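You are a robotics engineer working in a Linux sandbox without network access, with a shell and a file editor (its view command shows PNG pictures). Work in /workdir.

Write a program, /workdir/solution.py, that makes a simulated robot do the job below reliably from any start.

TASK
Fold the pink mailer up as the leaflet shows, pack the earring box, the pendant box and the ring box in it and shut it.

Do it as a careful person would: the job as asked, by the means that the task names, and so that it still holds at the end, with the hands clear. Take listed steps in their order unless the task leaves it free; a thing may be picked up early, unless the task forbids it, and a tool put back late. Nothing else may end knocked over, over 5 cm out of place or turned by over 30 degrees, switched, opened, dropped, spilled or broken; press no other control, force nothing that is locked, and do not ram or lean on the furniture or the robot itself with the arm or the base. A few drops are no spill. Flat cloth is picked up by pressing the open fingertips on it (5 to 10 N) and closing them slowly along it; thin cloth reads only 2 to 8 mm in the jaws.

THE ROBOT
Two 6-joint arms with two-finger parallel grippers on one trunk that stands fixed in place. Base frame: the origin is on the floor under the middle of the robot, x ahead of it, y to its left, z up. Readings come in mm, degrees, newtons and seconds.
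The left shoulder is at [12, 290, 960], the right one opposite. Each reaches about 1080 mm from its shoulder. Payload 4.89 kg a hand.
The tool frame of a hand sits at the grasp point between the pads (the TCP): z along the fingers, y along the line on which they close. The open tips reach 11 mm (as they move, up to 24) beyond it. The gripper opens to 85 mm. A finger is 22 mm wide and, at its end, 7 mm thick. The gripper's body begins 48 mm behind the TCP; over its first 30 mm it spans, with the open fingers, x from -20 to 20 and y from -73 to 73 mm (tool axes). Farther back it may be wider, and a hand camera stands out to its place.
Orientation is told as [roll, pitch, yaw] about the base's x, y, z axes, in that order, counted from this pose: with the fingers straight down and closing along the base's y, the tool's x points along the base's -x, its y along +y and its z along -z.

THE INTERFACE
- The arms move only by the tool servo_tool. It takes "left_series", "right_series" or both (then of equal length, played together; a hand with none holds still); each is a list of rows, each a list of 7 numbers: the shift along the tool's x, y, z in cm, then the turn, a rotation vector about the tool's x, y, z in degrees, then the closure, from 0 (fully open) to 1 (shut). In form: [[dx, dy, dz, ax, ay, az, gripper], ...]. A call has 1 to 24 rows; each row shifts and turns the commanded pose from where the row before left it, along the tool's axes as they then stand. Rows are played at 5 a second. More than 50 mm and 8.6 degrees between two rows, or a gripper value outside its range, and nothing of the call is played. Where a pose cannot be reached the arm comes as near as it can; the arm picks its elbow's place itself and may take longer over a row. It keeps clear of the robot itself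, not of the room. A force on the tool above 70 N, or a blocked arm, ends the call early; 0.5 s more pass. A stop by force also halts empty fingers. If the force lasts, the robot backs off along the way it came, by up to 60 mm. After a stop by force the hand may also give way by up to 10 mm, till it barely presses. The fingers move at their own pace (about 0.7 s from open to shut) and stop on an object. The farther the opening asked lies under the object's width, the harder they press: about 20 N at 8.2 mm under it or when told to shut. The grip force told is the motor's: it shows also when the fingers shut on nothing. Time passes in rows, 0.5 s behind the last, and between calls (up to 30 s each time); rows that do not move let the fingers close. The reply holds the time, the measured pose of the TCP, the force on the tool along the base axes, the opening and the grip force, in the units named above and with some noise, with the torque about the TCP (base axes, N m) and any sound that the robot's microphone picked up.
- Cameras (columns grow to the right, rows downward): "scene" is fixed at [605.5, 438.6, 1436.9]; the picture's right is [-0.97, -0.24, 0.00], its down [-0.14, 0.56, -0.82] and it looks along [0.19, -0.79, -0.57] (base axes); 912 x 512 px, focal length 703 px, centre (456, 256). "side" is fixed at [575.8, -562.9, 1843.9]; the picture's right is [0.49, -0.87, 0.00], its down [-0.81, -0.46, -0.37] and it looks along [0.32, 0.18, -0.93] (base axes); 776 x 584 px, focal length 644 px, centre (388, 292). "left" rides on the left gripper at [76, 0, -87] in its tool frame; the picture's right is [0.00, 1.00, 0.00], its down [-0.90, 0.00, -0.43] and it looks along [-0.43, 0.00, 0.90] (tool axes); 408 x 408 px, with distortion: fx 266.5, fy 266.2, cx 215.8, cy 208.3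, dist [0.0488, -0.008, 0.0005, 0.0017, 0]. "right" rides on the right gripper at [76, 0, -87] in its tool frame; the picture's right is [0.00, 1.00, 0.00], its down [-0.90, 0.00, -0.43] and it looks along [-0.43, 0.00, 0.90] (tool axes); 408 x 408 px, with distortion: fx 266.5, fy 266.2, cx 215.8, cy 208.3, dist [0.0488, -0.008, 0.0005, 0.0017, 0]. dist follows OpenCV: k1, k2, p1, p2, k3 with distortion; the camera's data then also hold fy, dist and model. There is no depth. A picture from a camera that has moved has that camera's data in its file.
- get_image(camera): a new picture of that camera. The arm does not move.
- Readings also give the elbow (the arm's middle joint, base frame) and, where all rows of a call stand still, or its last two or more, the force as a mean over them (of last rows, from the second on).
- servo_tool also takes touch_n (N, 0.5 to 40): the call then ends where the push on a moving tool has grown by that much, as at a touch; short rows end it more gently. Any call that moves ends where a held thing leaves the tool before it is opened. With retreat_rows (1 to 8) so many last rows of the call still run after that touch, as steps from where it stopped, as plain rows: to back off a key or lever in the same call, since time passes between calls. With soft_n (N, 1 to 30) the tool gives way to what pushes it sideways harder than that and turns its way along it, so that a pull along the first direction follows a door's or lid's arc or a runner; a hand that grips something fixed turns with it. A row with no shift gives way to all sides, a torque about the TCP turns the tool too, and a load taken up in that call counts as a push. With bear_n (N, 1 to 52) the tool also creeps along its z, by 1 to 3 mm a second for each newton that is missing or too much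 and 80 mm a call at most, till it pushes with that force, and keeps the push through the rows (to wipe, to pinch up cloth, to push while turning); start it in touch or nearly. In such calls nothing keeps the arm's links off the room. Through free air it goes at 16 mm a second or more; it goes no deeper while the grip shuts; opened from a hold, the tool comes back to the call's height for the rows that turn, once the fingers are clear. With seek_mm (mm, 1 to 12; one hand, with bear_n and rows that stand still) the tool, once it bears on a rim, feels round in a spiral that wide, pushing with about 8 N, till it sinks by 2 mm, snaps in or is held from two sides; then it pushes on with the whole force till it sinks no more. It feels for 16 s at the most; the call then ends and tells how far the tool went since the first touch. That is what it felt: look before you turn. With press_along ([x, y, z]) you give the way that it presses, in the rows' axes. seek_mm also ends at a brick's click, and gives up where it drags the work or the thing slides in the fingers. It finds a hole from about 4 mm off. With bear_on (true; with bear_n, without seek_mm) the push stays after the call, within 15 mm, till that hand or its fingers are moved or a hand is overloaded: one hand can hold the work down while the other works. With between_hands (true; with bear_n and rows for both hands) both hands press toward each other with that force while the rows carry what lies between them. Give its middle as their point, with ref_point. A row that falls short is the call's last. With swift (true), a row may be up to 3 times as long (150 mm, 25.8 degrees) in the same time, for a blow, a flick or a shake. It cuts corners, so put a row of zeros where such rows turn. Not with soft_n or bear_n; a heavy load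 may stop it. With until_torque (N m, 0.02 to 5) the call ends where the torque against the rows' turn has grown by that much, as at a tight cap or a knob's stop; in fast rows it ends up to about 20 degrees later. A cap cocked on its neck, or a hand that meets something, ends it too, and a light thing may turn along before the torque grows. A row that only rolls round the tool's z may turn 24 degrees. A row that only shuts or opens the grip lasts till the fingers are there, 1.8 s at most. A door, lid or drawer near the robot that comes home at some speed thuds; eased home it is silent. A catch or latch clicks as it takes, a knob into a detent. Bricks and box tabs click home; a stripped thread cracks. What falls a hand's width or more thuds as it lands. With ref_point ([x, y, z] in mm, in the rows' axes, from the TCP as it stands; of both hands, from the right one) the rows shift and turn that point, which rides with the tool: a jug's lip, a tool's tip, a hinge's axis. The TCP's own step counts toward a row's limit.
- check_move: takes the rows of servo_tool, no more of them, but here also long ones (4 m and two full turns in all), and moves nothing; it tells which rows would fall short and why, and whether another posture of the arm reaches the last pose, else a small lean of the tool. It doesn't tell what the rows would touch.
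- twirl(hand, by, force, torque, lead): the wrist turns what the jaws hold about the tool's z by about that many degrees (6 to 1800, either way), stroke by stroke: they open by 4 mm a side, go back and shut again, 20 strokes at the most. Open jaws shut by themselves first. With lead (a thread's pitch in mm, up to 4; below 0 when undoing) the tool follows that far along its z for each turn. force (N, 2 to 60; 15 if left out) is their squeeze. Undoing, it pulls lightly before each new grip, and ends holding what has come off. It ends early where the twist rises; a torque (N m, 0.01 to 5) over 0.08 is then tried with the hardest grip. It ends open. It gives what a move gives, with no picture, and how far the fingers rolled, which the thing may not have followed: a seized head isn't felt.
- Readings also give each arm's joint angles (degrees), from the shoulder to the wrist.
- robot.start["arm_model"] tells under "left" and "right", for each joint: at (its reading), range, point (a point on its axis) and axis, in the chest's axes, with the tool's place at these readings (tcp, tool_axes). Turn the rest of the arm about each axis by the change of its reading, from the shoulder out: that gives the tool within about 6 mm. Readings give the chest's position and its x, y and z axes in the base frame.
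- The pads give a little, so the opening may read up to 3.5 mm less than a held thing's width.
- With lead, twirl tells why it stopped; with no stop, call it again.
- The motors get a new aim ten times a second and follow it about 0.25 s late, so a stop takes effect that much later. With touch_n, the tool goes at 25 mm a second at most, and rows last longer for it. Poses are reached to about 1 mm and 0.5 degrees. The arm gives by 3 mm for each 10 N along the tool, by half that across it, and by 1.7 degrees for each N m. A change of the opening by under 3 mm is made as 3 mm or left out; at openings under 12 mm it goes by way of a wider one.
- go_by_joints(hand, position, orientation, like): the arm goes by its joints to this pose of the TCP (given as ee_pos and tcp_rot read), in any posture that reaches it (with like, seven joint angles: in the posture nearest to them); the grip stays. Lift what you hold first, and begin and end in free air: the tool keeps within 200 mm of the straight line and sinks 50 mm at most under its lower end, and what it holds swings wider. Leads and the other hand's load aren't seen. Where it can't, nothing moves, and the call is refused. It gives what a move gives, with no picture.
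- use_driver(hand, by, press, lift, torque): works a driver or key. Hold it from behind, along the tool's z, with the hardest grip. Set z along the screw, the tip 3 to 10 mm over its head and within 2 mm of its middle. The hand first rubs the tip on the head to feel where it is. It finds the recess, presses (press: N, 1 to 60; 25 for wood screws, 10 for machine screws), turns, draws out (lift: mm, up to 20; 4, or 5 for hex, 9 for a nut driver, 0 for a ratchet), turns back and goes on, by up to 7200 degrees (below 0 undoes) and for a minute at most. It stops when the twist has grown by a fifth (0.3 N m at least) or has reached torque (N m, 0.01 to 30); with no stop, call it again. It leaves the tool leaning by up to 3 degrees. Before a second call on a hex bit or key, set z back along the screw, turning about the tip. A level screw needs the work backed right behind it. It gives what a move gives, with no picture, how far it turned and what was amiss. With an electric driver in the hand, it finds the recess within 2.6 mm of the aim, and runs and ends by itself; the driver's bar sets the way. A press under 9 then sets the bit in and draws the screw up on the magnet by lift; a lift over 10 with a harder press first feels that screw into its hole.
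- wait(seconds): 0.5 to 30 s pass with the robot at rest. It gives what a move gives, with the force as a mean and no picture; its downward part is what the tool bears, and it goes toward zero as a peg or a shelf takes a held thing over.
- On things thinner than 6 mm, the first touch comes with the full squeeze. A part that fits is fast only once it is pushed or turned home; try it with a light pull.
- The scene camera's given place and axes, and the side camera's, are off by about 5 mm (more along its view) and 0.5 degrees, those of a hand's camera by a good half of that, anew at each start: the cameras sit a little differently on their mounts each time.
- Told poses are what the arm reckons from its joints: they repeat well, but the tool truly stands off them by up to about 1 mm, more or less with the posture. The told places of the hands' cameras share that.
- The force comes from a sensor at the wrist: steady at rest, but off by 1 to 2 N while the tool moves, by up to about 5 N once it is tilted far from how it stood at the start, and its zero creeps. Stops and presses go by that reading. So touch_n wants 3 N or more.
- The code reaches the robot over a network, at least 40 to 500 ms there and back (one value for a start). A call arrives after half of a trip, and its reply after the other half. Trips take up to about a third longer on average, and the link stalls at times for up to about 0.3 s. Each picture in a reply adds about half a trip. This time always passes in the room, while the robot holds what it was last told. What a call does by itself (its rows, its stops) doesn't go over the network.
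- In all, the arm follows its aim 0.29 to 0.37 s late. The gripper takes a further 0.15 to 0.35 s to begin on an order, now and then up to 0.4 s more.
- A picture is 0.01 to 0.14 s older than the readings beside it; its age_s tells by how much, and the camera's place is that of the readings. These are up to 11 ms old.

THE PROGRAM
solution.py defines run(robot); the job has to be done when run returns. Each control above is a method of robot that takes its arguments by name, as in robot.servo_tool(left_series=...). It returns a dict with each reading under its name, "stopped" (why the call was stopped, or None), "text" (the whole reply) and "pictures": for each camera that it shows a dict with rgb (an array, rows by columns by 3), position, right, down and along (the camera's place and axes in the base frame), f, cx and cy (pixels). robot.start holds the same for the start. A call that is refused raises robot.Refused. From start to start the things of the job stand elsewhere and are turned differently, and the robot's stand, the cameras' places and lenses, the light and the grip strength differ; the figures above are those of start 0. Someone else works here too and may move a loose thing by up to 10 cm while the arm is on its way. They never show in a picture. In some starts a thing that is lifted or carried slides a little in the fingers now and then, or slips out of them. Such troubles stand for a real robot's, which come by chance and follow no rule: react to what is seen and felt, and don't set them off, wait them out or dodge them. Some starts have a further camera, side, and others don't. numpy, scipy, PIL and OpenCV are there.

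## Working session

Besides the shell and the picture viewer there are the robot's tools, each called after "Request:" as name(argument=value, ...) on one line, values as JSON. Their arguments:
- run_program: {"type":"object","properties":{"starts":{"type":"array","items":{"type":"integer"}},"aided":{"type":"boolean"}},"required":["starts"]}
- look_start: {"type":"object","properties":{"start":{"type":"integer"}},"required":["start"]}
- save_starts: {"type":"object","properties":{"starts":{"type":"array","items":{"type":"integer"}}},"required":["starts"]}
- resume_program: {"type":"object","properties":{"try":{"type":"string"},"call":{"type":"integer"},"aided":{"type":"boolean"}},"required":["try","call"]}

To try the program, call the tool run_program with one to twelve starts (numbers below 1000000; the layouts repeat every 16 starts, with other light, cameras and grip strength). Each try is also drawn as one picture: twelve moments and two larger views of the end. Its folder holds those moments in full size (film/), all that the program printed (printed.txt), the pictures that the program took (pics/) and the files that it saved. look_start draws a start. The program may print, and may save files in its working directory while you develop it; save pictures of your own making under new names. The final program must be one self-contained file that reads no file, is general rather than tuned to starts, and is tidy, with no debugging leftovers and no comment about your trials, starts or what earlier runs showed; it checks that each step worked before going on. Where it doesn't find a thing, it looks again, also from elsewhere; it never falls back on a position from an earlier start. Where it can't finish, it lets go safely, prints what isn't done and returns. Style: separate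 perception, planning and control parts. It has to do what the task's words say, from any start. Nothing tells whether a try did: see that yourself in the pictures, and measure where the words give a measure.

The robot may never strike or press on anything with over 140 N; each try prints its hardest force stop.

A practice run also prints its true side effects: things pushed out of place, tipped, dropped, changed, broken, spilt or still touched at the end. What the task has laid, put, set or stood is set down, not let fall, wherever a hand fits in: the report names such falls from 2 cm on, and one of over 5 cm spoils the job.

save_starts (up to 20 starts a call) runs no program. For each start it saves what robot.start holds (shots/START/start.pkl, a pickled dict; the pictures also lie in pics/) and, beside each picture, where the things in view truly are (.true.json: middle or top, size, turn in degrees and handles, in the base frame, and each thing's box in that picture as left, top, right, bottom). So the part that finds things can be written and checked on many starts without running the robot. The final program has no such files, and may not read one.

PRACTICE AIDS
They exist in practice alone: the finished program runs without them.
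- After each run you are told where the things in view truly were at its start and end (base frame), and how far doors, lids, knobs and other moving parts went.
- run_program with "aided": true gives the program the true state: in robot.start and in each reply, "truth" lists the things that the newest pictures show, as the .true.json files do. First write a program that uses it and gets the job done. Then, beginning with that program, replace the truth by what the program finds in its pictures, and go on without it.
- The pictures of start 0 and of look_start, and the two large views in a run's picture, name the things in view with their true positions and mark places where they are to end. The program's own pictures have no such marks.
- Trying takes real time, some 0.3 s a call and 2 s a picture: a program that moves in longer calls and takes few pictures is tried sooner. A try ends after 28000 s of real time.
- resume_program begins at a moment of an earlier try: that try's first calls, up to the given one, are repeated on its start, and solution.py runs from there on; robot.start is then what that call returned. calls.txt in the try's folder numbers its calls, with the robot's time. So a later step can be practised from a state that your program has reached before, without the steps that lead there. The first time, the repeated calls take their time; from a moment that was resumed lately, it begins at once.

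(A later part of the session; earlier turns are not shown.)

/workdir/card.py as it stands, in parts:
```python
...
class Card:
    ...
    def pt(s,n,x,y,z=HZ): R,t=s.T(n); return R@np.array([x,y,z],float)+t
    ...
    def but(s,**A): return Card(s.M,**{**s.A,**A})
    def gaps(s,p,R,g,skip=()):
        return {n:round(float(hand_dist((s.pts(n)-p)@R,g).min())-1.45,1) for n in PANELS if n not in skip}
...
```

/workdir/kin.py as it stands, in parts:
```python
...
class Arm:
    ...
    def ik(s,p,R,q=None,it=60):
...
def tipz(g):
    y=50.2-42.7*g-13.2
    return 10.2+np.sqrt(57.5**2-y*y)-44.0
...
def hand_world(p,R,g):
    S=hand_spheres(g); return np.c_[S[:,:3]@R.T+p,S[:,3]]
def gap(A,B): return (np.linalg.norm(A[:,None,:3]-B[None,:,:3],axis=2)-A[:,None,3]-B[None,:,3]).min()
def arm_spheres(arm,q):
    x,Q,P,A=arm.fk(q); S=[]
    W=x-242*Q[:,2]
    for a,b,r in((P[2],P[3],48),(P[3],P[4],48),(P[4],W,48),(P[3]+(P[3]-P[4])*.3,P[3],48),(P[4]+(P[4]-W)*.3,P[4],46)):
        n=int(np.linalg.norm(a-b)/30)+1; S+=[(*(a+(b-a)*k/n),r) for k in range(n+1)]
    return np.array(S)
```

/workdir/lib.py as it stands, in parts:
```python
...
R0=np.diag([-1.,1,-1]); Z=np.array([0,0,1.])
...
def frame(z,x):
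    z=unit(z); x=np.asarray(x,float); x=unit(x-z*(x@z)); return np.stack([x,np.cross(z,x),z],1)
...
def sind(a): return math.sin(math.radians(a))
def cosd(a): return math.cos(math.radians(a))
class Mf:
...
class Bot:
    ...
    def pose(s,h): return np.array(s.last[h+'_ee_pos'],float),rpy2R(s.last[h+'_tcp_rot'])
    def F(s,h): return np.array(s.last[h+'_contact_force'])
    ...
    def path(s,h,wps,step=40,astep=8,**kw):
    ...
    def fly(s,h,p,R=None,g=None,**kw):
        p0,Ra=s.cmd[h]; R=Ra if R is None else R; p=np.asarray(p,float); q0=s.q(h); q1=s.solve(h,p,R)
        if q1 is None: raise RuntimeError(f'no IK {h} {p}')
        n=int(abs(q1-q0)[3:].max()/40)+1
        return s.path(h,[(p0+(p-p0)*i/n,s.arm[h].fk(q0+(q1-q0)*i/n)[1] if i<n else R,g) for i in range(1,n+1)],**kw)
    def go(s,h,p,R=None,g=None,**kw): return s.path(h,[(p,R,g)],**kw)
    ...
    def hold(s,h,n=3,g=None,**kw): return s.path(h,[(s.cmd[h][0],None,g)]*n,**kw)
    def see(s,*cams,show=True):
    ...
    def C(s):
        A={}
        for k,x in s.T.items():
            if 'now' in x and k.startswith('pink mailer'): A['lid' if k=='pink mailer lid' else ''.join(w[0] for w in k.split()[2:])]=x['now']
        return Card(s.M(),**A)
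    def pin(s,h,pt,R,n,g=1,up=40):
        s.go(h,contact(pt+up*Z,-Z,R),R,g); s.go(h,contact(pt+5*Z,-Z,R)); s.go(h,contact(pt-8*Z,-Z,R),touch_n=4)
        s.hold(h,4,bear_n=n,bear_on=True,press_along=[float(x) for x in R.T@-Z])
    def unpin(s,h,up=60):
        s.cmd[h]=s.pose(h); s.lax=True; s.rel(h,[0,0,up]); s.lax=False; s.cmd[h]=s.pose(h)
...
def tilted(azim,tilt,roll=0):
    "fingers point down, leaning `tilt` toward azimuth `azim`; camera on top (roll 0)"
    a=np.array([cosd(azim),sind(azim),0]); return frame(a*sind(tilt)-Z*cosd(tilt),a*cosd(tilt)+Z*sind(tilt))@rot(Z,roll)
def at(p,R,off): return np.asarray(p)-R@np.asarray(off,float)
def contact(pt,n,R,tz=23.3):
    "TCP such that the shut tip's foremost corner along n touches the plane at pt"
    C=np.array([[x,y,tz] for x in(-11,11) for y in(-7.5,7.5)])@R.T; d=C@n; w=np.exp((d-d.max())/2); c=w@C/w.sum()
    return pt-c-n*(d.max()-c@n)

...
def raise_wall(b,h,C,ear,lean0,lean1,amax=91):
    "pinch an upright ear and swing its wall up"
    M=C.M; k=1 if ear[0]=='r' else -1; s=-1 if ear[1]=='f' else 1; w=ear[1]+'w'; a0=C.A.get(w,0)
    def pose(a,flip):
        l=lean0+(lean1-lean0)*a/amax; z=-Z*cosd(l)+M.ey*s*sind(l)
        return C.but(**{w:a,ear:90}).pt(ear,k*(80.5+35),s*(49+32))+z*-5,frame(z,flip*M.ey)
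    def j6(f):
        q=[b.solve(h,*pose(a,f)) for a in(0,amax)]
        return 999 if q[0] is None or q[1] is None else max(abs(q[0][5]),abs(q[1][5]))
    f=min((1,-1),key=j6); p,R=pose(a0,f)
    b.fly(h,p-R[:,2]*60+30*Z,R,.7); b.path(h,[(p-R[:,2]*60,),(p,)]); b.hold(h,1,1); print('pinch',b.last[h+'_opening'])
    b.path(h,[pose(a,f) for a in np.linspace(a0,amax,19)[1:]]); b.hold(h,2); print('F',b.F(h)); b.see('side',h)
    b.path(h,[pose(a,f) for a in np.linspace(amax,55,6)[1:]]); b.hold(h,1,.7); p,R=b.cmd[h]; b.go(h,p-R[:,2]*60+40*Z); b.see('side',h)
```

```bash
cd /workdir; cat > t.py <<'E'
from lib import *
M=Mf(699,-331,-90); E=dict(rfe=90,rbe=90,lfe=90,lbe=90,tf=91,row=42,low=47); C=Card(M,**E)
for R,sp in((tilted(-70,35,180),(-5,-5)),(tilted(-70,35,0),(-5,-5)),(tilted(-70,30,0),(-10,0)),(tilted(-75,30,0),(-20,0)),(tilted(-70,30,90),(-20,0)),(tilted(-70,30,-90),(-20,0))):
  p=contact(M(*sp,3),-Z,R)
  for fw,bw in((45,45),(70,70),(92,92)): print(sp,fw,{k:v for k,v in C.but(fw=fw,bw=bw).gaps(p,R,1).items() if v<10 and k!='floor'})
E
python t.py; python -c "
import cv2,numpy as np,glob
f=sorted(glob.glob('runs/021_start0/pics/*.png'))[-4:-2]
cv2.imwrite('pics/a.png',np.hstack([cv2.resize(cv2.imread(f[0])[250:530,200:480],(408,408)),cv2.imread(f[1])]))
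"
```

```text
(-5, -5) 45 {'low': 2.7, 'lwt': -3.3, 'liw': -14.1}
(-5, -5) 70 {'fw': 7.3, 'low': 2.7, 'lwt': -3.3, 'liw': -14.1}
(-5, -5) 92 {'fw': -4.7, 'lid': -0.3, 'tf': -5.5, 'low': 2.7, 'lwt': -3.3, 'liw': -14.1, 'llw': 5.8}
(-5, -5) 45 {}
(-5, -5) 70 {'fw': 7.3}
(-5, -5) 92 {'fw': -4.7, 'lid': -0.3, 'tf': -9.1, 'llw': 5.8}
(-10, 0) 45 {}
(-10, 0) 70 {}
(-10, 0) 92 {'fw': 0.0, 'lid': -6.1, 'tf': -13.2, 'llw': -0.6}
(-20, 0) 45 {}
(-20, 0) 70 {}
(-20, 0) 92 {'fw': 1.1, 'lid': -8.2, 'tf': -11.6, 'llw': -7.2}
(-20, 0) 45 {'lfe': -6.8}
(-20, 0) 70 {'lfe': -7.4}
(-20, 0) 92 {'fw': 8.8, 'lid': 5.1, 'tf': -5.8, 'lfe': -7.2, 'llw': 0.3}
(-20, 0) 45 {'lfe': -6.8}
(-20, 0) 70 {'lfe': -7.4, 'llw': 4.4}
(-20, 0) 92 {'fw': 8.8, 'lid': 5.3, 'tf': -5.8, 'lfe': -7.2, 'llw': -12.3}
```

View /workdir/pics/a.png

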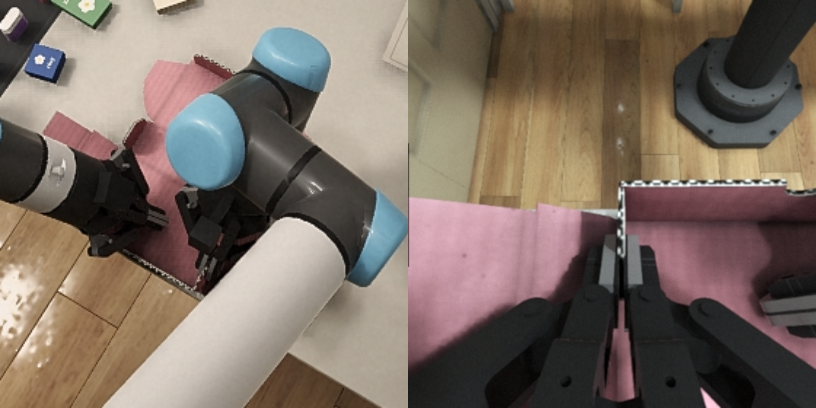

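```bash
cd /workdir; cat >> lib.py <<'E'
def G(w): return float(np.clip(1-w/85,0,1))
def ear_track(th,r=35.5,s=36.1): return 49+r*cosd(th)-s*sind(th),1.5+r*sind(th)+s*cosd(th)
def F_pose(M,k,th,pre=0):
    y,z=ear_track(th); g=G(max(2*(y-7.5),13)); return M(k*80.5,0,z-pre+tipz(g)),frame(-Z,k*M.ex),g
def roll_pose(M,k,u,z,psi,w,lean,Y=5):
    "u,z: inner tip corner of the outer finger, from the root hinge"
    ui=-k*M.ex; c=cosd(psi)*ui+sind(psi)*Z; zt=sind(psi)*ui-cosd(psi)*Z; zz=zt*cosd(lean)+M.ey*sind(lean)
    R=frame(zz,-M.ey); g=G(w)
    return M(k*83,Y,1.5)+ui*u+Z*z+c*w/2-zz*tipz(g),R,g
ROLL=[(-104,16,45,40),(-75,38,45,40),(-45,48,45,40),(-20,45,45,40),(-2,40,45,40),(-2,39,22,40),(-2,38,0,40),(-2,27,0,36),(-2,22,0,24),(-2,20,0,14)]
E
cat > t.py <<'E'
from search1 import *
M=Mf(699,-331,-90); E=dict(rfe=90,rbe=90,lfe=90,lbe=90,tf=91,row=42,low=47); C=Card(M,**E)
def sol(A,p,R):
    for j in(0,-120,120):
        q=A.at.copy(); q[5]=j; q,e=A.ik(p,R,q)
        if e<1: return q
def S(A,p,R,g):
    q=sol(A,p,R); return None if q is None else np.vstack([hand_world(p,R,g),arm_spheres(A,q)])
def wallpose(s,a,l0,l1):
    l=l0+(l1-l0)*a/92; z=-Z*cosd(l)+M.ey*s*sind(l)
    return C.but(**{'fb'[s>0]+'w':a}).pt('r'+'fb'[s>0]+'e',115.5,s*81)-5*z,frame(z,-M.ey)
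for s,l0,l1,other in((1,-33,45,0),(-1,-48,38,49)):
    O=[S(AR,*wallpose(s,a,l0,l1),1) for a in(0,30,60,92)]; O=np.vstack(O); w='fb'[s>0]+'w'; o='bf'[s>0]+'w'
    print(w,[{k:v for k,v in C.but(**{w:a,o:other}).gaps(*wallpose(s,a,l0,l1),.96).items() if v<4} for a in(0,30,60,92)])
    res=[]
    for X in(-35,-20,-5):
      for Y in(-35,-20,0,20,35):
        for az in(-90,-75,-60,-45):
          for tl in(25,35):
            for roll in(0,180):
                R=tilted(az,tl,roll); p=contact(M(X,Y,3),-Z,R); q=sol(AL,p+30*Z,R)
                if q is None or q[2]<25 or abs(q[5])>165: continue
                cg=min(min(C.but(**{w:a,o:other}).gaps(p,R,1,skip=('floor',)).values()) for a in(0,60,93))
                res.append((min(cg*2,gap(S(AL,p,R,1),O)).round(),cg,X,Y,az,tl,roll))
    for r in sorted(res)[::-1][:4]: print(r)
Cu=C.but(fw=90,bw=90)
for th in(49,70,90): print(th,F_pose(M,1,th)[2],{k:v for k,v in C.but(fw=th,bw=th).gaps(*F_pose(M,1,th)).items() if v<4},sol(AR,*F_pose(M,1,th)[:2]))
O=S(AR,*F_pose(M,1,90))
for lean in(15,22,30):
  for w in ROLL[::3]:
    P=roll_pose(M,-1,*w,lean); q=sol(AL,*P[:2]); print(lean,w,q,None if q is None else round(gap(S(AL,*P),O)),{k:v for k,v in Cu.gaps(*P).items() if v<4})
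E
python t.py
```

```text
bw [{'rbe': 0.3}, {'rbe': 0.3}, {'rbe': 0.3}, {'rbe': 0.3, 'row': -0.0}]Traceback (most recent call last):
  File "/workdir/t.py", line 24, in <module>
    res.append((min(cg*2,gap(S(AL,p,R,1),O)).round(),cg,X,Y,az,tl,roll))
                ^^^^^^^^^^^^^^^^^^^^^^^^^^^^^^^^^^
AttributeError: 'float' object has no attribute 'round'
```

```bash
cd /workdir; sed -i 's/res.append((min(cg\*2,gap(S(AL,p,R,1),O)).round(),/res.append((round(min(cg*2,gap(S(AL,p,R,1),O))),/' t.py; time python t.py
```

```text
bw [{'rbe': 0.3}, {'rbe': 0.3}, {'rbe': 0.3}, {'rbe': 0.3, 'row': -0.0}]
(27, 13.6, -20, -20, -45, 35, 180)
(22, 10.9, -35, -20, -60, 35, 180)
(21, 10.5, -5, -20, -60, 35, 180)
(21, 10.5, -20, -20, -60, 35, 180)
fw [{'rfe': 0.3}, {'rfe': 0.3}, {'rfe': 0.3}, {'tf': -0.4, 'rfe': 0.3, 'rbe': 3.9, 'row': 0.4}]
(25, 14.9, -5, 20, -90, 35, 0)
(20, 10.2, -5, 20, -75, 35, 0)
(20, 9.8, -35, 20, -90, 25, 0)
(19, 9.4, -20, 20, -75, 35, 0)
49 0.11658636039715442 {'rfe': -2.2, 'rbe': -2.2} [ -11.3   33.8   98.8  132.6   90.  -101.3]
70 0.5360279652308246 {'tf': 3.6, 'rfe': -1.3, 'rbe': -1.3} [ -11.3   33.5   98.7  132.2   90.  -101.3]
90 0.8470588235294118 {'lid': -6.8, 'tf': -8.0, 'rfe': -1.3, 'rbe': -1.3, 'rlw': -7.3} [ -11.3   34.3   99.   133.2   90.  -101.3]
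15 (-104, 16, 45, 40) [ 23.6  56.7  83.4 177.   58.5  40.6] 192 {}
15 (-20, 45, 45, 40) [ 29.6  59.5  71.7 170.7  62.3  46. ] 103 {'low': 0.9, 'lwt': -2.0, 'liw': -10.2}
15 (-2, 38, 0, 40) [ 41.4  71.6  30.  113.   99.9  40.4] 23 {'tf': 0.6}
15 (-2, 20, 0, 14) [ 40.8  70.1  35.6 117.2  99.7  39.8] 46 {'tf': -4.7, 'lfe': 3.1, 'lbe': 3.1, 'low': 3.2}
22 (-104, 16, 45, 40) [ 25.2  57.3  85.8 186.4  64.3  44.8] 191 {'liw': 3.7}
22 (-20, 45, 45, 40) [ 31.4  59.7  74.2 179.1  68.6  49.6] 102 {'low': -0.1, 'lwt': -2.6, 'liw': -10.3}
22 (-2, 38, 0, 40) [ 42.7  68.8  38.8 124.1 104.7  40.6] 29 {}
22 (-2, 20, 0, 14) [ 42.1  67.8  43.3 127.8 104.6  40. ] 43 {'tf': 2.9, 'lfe': 3.1, 'lbe': 3.1, 'low': 1.9}
30 (-104, 16, 45, 40) [ 27.4  58.5  87.5 195.9  71.7  48.6] 190 {'liw': 2.4}
30 (-20, 45, 45, 40) [ 33.6  60.6  75.9 187.4  76.5  52.7] 102 {'low': -0.8, 'lwt': -3.5, 'liw': -10.3}
30 (-2, 38, 0, 40) [ 44.3  67.3  45.8 135.6 110.4  40.2] 29 {'lfe': 3.6}
30 (-2, 20, 0, 14) [ 43.7  66.8  49.6 139.1 110.2  39.6] 44 {'lfe': 3.1, 'lbe': 3.1, 'low': 0.3}
real	0m9.489s
user	0m9.539s
sys	0m0.148s
```

```bash
cd /workdir; python - <<'E'
s=open('lib.py').read()
s=s.replace("b.fly(h,p-R[:,2]*60+30*Z,R,.7); b.path(h,[(p-R[:,2]*60,),(p,)])","b.fly(h,p+50*Z,R,.75); b.go(h,p)")
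s=s.replace("s.go(h,contact(pt+up*Z,-Z,R),R,g); s.go(h,contact(pt+5*Z","s.fly(h,contact(pt+up*Z,-Z,R),R,g); s.go(h,contact(pt+5*Z")
s=s.replace("b.go(h,p-R[:,2]*60+40*Z); b.see('side',h)","b.go(h,p+60*Z); b.see('side',h)")
open('lib.py','w').write(s)
E
cat > solution.py <<'E'
import sys,os; sys.path.insert(0,'/workdir')
from lib import *
def run(robot):
    b=Bot(robot); b.quiet=True; b.see('side','right'); M=b.M()
    E=dict(rfe=90,rbe=90,lfe=90,lbe=90); C=Card(M,**E)
    b.go('right',[650,-480,950]); b.go('left',[650,-150,950])
    b.pin('left',M(-20,-20,3),tilted(-50,35,180),30,up=90); print('held',b.n)
    b.fly('right',M(90,40,130),R0)
    raise_wall(b,'right',C,'rbe',-33,45,amax=93); print('back',b.n); M=b.M(); C=Card(M,**E)
    b.go('right',[620,-480,950]); b.unpin('left',110); b.go('left',[620,-200,950])
    b.pin('left',M(-5,20,3),tilted(-90,35,0),30,up=90)
    raise_wall(b,'right',C,'rfe',-48,38,amax=93); print('front',b.n)
    b.unpin('left',110); b.fly('left',[620,-50,950],tilted(-70,20,180)); b.see('side'); M=b.M(); print('free',b.n)
    b.quiet=False
    p,R,g=F_pose(M,1,49); b.fly('right',p+30*Z,R,g); b.go('right',p+6*Z); b.go('right',p-8*Z,touch_n=3); b.see('right')
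    for th in(55,62,70,78,86,92):
        b.go('right',*F_pose(M,1,th,2)); b.hold('right',2); b.see('side')
    b.hold('right',4,bear_n=25,bear_on=True); b.see('side','right')
E
```

```text
(no output)
```

Request:
resume_program(try="020_start0", call=182, aided=true)

```text
start 0: the program ran to its end; ended at 389 s after 69 calls; force stops 0; side effects: mailer right front ear is still touched; picture: runs/022_start0/film.png
truly, at the start (base frame, mm): pink mailer middle [824.0, -364.0, 741.0], turned -86.0 degrees; earring box middle [960.0, -184.0, 750.0], turned 140.0 degrees; pink mailer inside top [828.0, -364.0, 743.0], turned -86.0 degrees; pendant box middle [887.0, -96.0, 749.0], turned 177.0 degrees; ring box middle [795.0, -104.0, 752.0], turned 12.0 degrees; polish jar middle [755.0, 15.0, 760.0], turned -90.0 degrees; cleaner bottle middle [755.0, -42.0, 773.0], turned -90.0 degrees; pink mailer front wall middle [751.0, -370.0, 741.0], turned to 0.0 degrees (shut 90.0, open 0.0); pink mailer right front ear middle [760.0, -470.0, 741.0], turned to -0.0 degrees (shut 90.0, open 0.0); pink mailer left front ear middle [744.0, -269.0, 741.0], turned to -0.0 degrees (shut 90.0, open 0.0); wax stick middle [813.0, 15.0, 763.0], turned -90.0 degrees; ear back tin middle [817.0, -42.0, 760.0], turned -90.0 degrees; dusting brush middle [865.0, 15.0, 772.0], turned -90.0 degrees; pink mailer right outer wall middle [832.0, -472.0, 741.0], turned to -0.0 degrees (shut 90.0, open 0.0); pink mailer left outer wall middle [815.0, -257.0, 741.0], turned to -0.0 degrees (shut 90.0, open 0.0); pink mailer right wall top middle [834.0, -499.0, 741.0], turned to -0.0 degrees (shut 90.0, open 0.0)
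truly, at the end (base frame, mm): pink mailer middle [698.0, -332.0, 741.0], turned -91.0 degrees; earring box middle [960.0, -184.0, 750.0], turned 140.0 degrees; pink mailer inside top [702.0, -332.0, 743.0], turned -91.0 degrees; pendant box middle [887.0, -96.0, 749.0], turned 177.0 degrees; ring box middle [795.0, -104.0, 752.0], turned 12.0 degrees; pink mailer right outer wall middle [696.0, -434.0, 757.0], turned to 41.2 degrees (shut 90.0, open 0.0); pink mailer right front ear middle [669.0, -411.0, 763.0], turned to 90.3 degrees (shut 90.0, open 0.0); pink mailer right wall top middle [695.0, -454.0, 775.0], turned to 1.1 degrees (shut 90.0, open 0.0); pink mailer right back ear middle [750.0, -413.0, 772.0], turned to 89.4 degrees (shut 90.0, open 0.0); pink mailer right inner wall middle [695.0, -474.0, 794.0], turned to 1.2 degrees (shut 90.0, open 0.0); pink mailer front wall middle [650.0, -331.0, 765.0], turned to 93.0 degrees (shut 90.0, open 0.0); pink mailer back wall middle [766.0, -334.0, 756.0], turned to 37.8 degrees (shut 90.0, open 0.0); pink mailer right lid wing middle [821.0, -424.0, 800.0], turned to 0.6 degrees (shut 90.0, open 0.0); pink mailer lid middle [822.0, -335.0, 800.0], turned to -0.1 degrees (shut 90.0, open 0.0); pink mailer left front ear middle [673.0, -252.0, 763.0], turned to 91.1 degrees (shut 90.0, open 0.0); pink mailer left back ear middle [754.0, -254.0, 772.0], turned to 90.8 degrees (shut 90.0, open 0.0)
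truly, parts that move: pink mailer front wall turns from 90 (shut) to 0 (open) degrees: 0 at the start, -0.2 to 93 on the way, 93 at the end; pink mailer right front ear turns from 90 (shut) to 0 (open) degrees: -0 at the start, -0 to 90.4 on the way, 90.3 at the end; pink mailer left front ear turns from 90 (shut) to 0 (open) degrees: -0 at the start, -0 to 168.2 on the way, 91.1 at the end; pink mailer right outer wall turns from 90 (shut) to 0 (open) degrees: -0 at the start, -0 to 41.5 on the way, 41.2 at the end; pink mailer left outer wall turns from 90 (shut) to 0 (open) degrees: -0 at the start, -0 to 89.8 on the way, 44.2 at the end; pink mailer right wall top turns from 90 (shut) to 0 (open) degrees: -0 at the start, -0 to 1.3 on the way, 1.1 at the end; pink mailer left inner wall turns from 90 (shut) to 0 (open) degrees: 0.1 at the start, 0.1 to 5.8 on the way, 1.2 at the end; pink mailer left wall top turns from 90 (shut) to 0 (open) degrees: 0.2 at the start, 0.2 to 6.7 on the way, 1.1 at the end
 lfe=91 low=44 rbe=89 rfe=89 row=41
held 8
pinch 3.1
F [ 6.4 -5.  10.4]
16 SEE [698.0, -332.0, 741.0] -91.0 0 bw=84 lbe=91 lfe=91 low=44 rbe=89 rfe=89 row=41
21 SEE [699.0, -332.0, 741.0] -91.0 0 bw=40 lbe=91 lfe=91 low=44 rbe=90 row=41
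back 21
pinch 3.1
F [-2.9 -3.5 12.4]
35 SEE [701.0, -332.0, 741.0] -91.0 0 bw=40 fw=86 lbe=91 lfe=91 low=44 rbe=90 rfe=90 row=41
40 SEE [701.0, -332.0, 741.0] -91.0 0 bw=40 fw=45 lfe=91 low=44 rbe=90 rfe=89 row=41
front 40
44 SEE [700.0, -332.0, 741.0] -91.0 0 bw=40 fw=45 lbe=91 lfe=91 rbe=90 rfe=89 row=41
free 44
45 r [ 698.6 -412.5  835.9] e [ 0.1 -0.2 -1. ] 0.2 F [ 0.9 -0.1  0.1] o 75.6  
46 r [ 698.6 -412.5  811.9] e [-0.5 -0.2 -0.9] 0.3 F [1.  0.1 0.3] o 75.6  
47 r [ 698.6 -412.5  797.9] e [-0.4 -0.5  9.8] 0.2 F [ 0.5 -0.4  0.7] o 75.9  stopped in row 1 (right hand): TOUCH
48 SEE [701.0, -332.0, 741.0] -91.0 0 bw=38 fw=45 lbe=91 lfe=91 rbe=89 rfe=89 row=41
49 r [ 698.6 -412.5  806.4] e [-0.2  0.5  1.6] 0.3 F [ 0.6 -0.7  4.2] o 66.1  
50 r [ 698.6 -412.5  806.4] e [-0.2  0.5  1.6] 0.4 F [ 0.7 -0.7  4.4] o 66.1  
51 SEE [701.0, -332.0, 741.0] -91.0 0 bw=38 fw=53 lbe=91 lfe=91 rbe=89 rfe=90 row=41
52 r [ 698.6 -412.5  807.6] e [-0.2  0.5  1.4] 0.5 F [ 1.4 -0.6  3.6] o 53.5  
53 r [ 698.6 -412.5  807.6] e [-0.1  0.5  1.5] 0.5 F [ 1.4 -0.7  3.8] o 53.5  
54 SEE [701.0, -332.0, 741.0] -91.0 0 bw=38 fw=59 lbe=91 lfe=91 rbe=89 rfe=90 row=41
55 r [ 698.6 -412.5  807.1] e [0.  0.5 1.7] 0.5 F [ 1.3 -0.4  4.8] o 40.0  
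56 r [ 698.6 -412.5  807.1] e [0.  0.5 1.7] 0.5 F [1.6 0.1 5.1] o 40.0  
57 SEE [700.0, -332.0, 741.0] -91.0 0 bw=38 fw=66 lbe=91 lfe=91 rbe=89 rfe=90 row=41
58 r [ 698.6 -412.5  804.9] e [0.1 0.4 1.8] 0.3 F [ 1.2 -0.5  4.8] o 26.9  
59 r [ 698.6 -412.5  804.9] e [0.1 0.4 1.8] 0.3 F [ 0.9 -0.4  4.8] o 26.9  
60 SEE [700.0, -332.0, 741.0] -91.0 0 bw=38 fw=74 lbe=91 lfe=91 rbe=89 rfe=90 row=41
61 r [ 698.6 -412.5  801.1] e [0.4 0.5 1.7] 0.3 F [1.5 0.  4.9] o 16.0  
62 r [ 698.6 -412.5  801.1] e [0.4 0.5 1.7] 0.3 F [ 1.6 -0.2  5. ] o 16.0  
63 SEE [700.0, -332.0, 741.0] -91.0 0 bw=38 fw=81 lbe=91 lfe=91 rbe=89 rfe=90 row=41
64 r [ 698.6 -412.5  797.4] e [0.9 0.3 2.3] 0.2 F [ 2.3 -0.3  5.3] o 12.9  
65 r [ 698.6 -412.5  797.4] e [0.9 0.3 2.3] 0.2 F [ 2.2 -0.3  5. ] o 12.9  
66 SEE [700.0, -332.0, 741.0] -91.0 0 bw=38 fw=85 lbe=91 lfe=91 rbe=89 rfe=90 row=41
67 r [ 698.6 -412.5  797.4] e [ 1.2  0.4 -8. ] 0.2 F [ 1.2  0.4 13. ] o 14.8  
69 SEE [698.0, -332.0, 741.0] -91.0 0 bw=38 fw=93 lbe=91 lfe=91 rbe=89 rfe=90 row=41
```

```bash
cd /workdir; python - <<'E'
s=open('lib.py').read()
s=s.replace("+z*-5,frame(z,flip*M.ey)","+z*-7,frame(z,flip*M.ey)").replace("np.linspace(a0,amax,19)[1:]]); b.hold(h,2); print('F',b.F(h)); b.see('side',h)","np.linspace(a0,amax,14)[1:]]); F=b.F(h); b.see('side')")
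s=s.replace("b.path(h,[pose(a,f) for a in np.linspace(amax,55,6)[1:]]); b.hold(h,1,.7); p,R=b.cmd[h]; b.go(h,p+60*Z); b.see('side',h)","b.hold(h,1,.75); print('F',F-b.F(h)); p,R=b.cmd[h]; b.go(h,p-R[:,2]*40+30*Z); b.see('side')")
open('lib.py','w').write(s)
E
cat > solution.py <<'E'
import sys,os; sys.path.insert(0,'/workdir')
from lib import *
def run(robot):
    b=Bot(robot); b.quiet=True; b.see('side','right'); M=b.M()
    E=dict(rfe=90,rbe=90,lfe=90,lbe=90); C=Card(M,**E)
    b.fly('right',M(90,40,130),R0)
    raise_wall(b,'right',C,'rbe',-33,48,amax=100); print('back',b.n); M=b.M(); C=Card(M,**E)
    b.go('right',[620,-480,950]); b.unpin('left',110); b.go('left',[620,-200,950])
    b.pin('left',M(-5,20,3),tilted(-90,35,0),30,up=90)
    raise_wall(b,'right',C,'rfe',-48,38,amax=100); print('front',b.n)
    b.unpin('left',110); b.fly('left',[620,-50,950],tilted(-70,20,180)); b.see('side'); M=b.M(); print('free',b.n)
    b.quiet=False
    p,R,g=F_pose(M,1,46); b.fly('right',p+30*Z,R,g); b.go('right',p+6*Z); b.go('right',p-8*Z,touch_n=3)
    for th in(53,62,70,78,86,92):
        b.path('right',[F_pose(M,1,th,3.5)]*2); b.see('side')
    b.hold('right',6,bear_n=25,bear_on=True); b.see('side','right')
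E
```

```text
(no output)
```

Request:
resume_program(try="022_start0", call=190, aided=true)

```text
start 0: the program crashed; ended at 320 s after 9 calls; force stops 0; side effects: mailer is still touched; mailer right side is still touched; picture: runs/023_start0/film.png
truly, at the start (base frame, mm): pink mailer middle [824.0, -364.0, 741.0], turned -86.0 degrees; earring box middle [960.0, -184.0, 750.0], turned 140.0 degrees; pink mailer inside top [828.0, -364.0, 743.0], turned -86.0 degrees; pendant box middle [887.0, -96.0, 749.0], turned 177.0 degrees; ring box middle [795.0, -104.0, 752.0], turned 12.0 degrees; polish jar middle [755.0, 15.0, 760.0], turned -90.0 degrees; cleaner bottle middle [755.0, -42.0, 773.0], turned -90.0 degrees; pink mailer front wall middle [751.0, -370.0, 741.0], turned to 0.0 degrees (shut 90.0, open 0.0); pink mailer right front ear middle [760.0, -470.0, 741.0], turned to -0.0 degrees (shut 90.0, open 0.0); pink mailer left front ear middle [744.0, -269.0, 741.0], turned to -0.0 degrees (shut 90.0, open 0.0); wax stick middle [813.0, 15.0, 763.0], turned -90.0 degrees; ear back tin middle [817.0, -42.0, 760.0], turned -90.0 degrees; dusting brush middle [865.0, 15.0, 772.0], turned -90.0 degrees; pink mailer right outer wall middle [832.0, -472.0, 741.0], turned to -0.0 degrees (shut 90.0, open 0.0); pink mailer left outer wall middle [815.0, -257.0, 741.0], turned to -0.0 degrees (shut 90.0, open 0.0); pink mailer right wall top middle [834.0, -499.0, 741.0], turned to -0.0 degrees (shut 90.0, open 0.0)
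truly, at the end (base frame, mm): pink mailer middle [697.0, -332.0, 741.0], turned -92.0 degrees; earring box middle [960.0, -184.0, 750.0], turned 140.0 degrees; pink mailer inside top [701.0, -332.0, 743.0], turned -92.0 degrees; pendant box middle [887.0, -96.0, 749.0], turned 177.0 degrees; ring box middle [795.0, -104.0, 752.0], turned 12.0 degrees; pink mailer right outer wall middle [694.0, -434.0, 757.0], turned to 39.8 degrees (shut 90.0, open 0.0); pink mailer right wall top middle [694.0, -455.0, 775.0], turned to 1.2 degrees (shut 90.0, open 0.0); pink mailer right back ear middle [747.0, -414.0, 772.0], turned to 89.2 degrees (shut 90.0, open 0.0); pink mailer front wall middle [625.0, -330.0, 742.0], turned to 0.2 degrees (shut 90.0, open 0.0); pink mailer right inner wall middle [693.0, -475.0, 792.0], turned to 1.2 degrees (shut 90.0, open 0.0); pink mailer left front ear middle [628.0, -250.0, 762.0], turned to 91.1 degrees (shut 90.0, open 0.0); pink mailer left outer wall middle [701.0, -231.0, 758.0], turned to 44.1 degrees (shut 90.0, open 0.0); pink mailer right front ear middle [623.0, -410.0, 762.0], turned to 89.1 degrees (shut 90.0, open 0.0); pink mailer left back ear middle [752.0, -254.0, 772.0], turned to 90.9 degrees (shut 90.0, open 0.0); pink mailer back wall middle [764.0, -334.0, 758.0], turned to 41.8 degrees (shut 90.0, open 0.0); pink mailer left wall top middle [701.0, -212.0, 777.0], turned to 1.1 degrees (shut 90.0, open 0.0)
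truly, parts that move: pink mailer front wall turns from 90 (shut) to 0 (open) degrees: 0 at the start, 0 to 0.2 on the way, 0.2 at the end; pink mailer right front ear turns from 90 (shut) to 0 (open) degrees: -0 at the start, -0 to 89.3 on the way, 89.1 at the end; pink mailer left front ear turns from 90 (shut) to 0 (open) degrees: -0 at the start, -0 to 91.1 on the way, 91.1 at the end; pink mailer right outer wall turns from 90 (shut) to 0 (open) degrees: -0 at the start, -0 to 41.3 on the way, 39.8 at the end; pink mailer left outer wall turns from 90 (shut) to 0 (open) degrees: -0 at the start, -0 to 44.2 on the way, 44.1 at the end; pink mailer right wall top turns from 90 (shut) to 0 (open) degrees: -0 at the start, -0 to 1.2 on the way, 1.2 at the end; pink mailer right inner wall turns from 90 (shut) to 0 (open) degrees: 1.3 at the start, 1.2 to 1.3 on the way, 1.2 at the end; pink mailer right back ear turns from 90 (shut) to 0 (open) degrees: 89.4 at the start, 89.1 to 89.9 on the way, 89.2 at the end
2 SEE [699.0, -331.0, 741.0] -90.0 0 lbe=91 lfe=91 low=44 rbe=89 rfe=89 row=41
pinch 2.8
8 SEE [697.0, -332.0, 741.0] -92.0 0 bw=90 lbe=91 low=44 rbe=89 rfe=89 row=41
9 r [ 702.8 -411.5  771.6] e [ 0.  -2.3  6.4] 1.3 F [ 1.7  0.6 -0.2] o 20.7 SHORT 
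Traceback (most recent call last):
  File "solution.py", line 7, in run
    raise_wall(b,'right',C,'rbe',-33,48,amax=100); print('back',b.n); M=b.M(); C=Card(M,**E)
    ~~~~~~~~~~^^^^^^^^^^^^^^^^^^^^^^^^^^^^^^^^^^^
  File "/workdir/lib.py", line 162, in raise_wall
    b.hold(h,1,.75); print('F',F-b.F(h)); p,R=b.cmd[h]; b.go(h,p-R[:,2]*40+30*Z); b.see('side')
    ~~~~~~^^^^^^^^^
  File "/workdir/lib.py", line 100, in hold
    def hold(s,h,n=3,g=None,**kw): return s.path(h,[(s.cmd[h][0],None,g)]*n,**kw)
                                          ~~~~~~^^^^^^^^^^^^^^^^^^^^^^^^^^^^^^^^^
  File "/workdir/lib.py", line 57, in path
    if short or 'limit at' in str(s.last['stopped']) or 'block' in str(s.last['stopped']): raise RuntimeError('stop')
                                                                                           ^^^^^^^^^^^^^^^^^^^^^^^^^^
RuntimeError: stop
```

```bash
cd /workdir; ls; wc -l *.py
```

```text
__pycache__
card.py
dump.py
geo.py
kin.py
lib.py
ov.py
pics
reach.py
runs
search1.py
search2.py
shots
solution.py
start0
t.py
   71 card.py
   10 dump.py
   31 geo.py
   52 kin.py
  172 lib.py
    8 ov.py
   12 reach.py
   38 search1.py
    6 search2.py
   16 solution.py
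   31 t.py
  447 total
```

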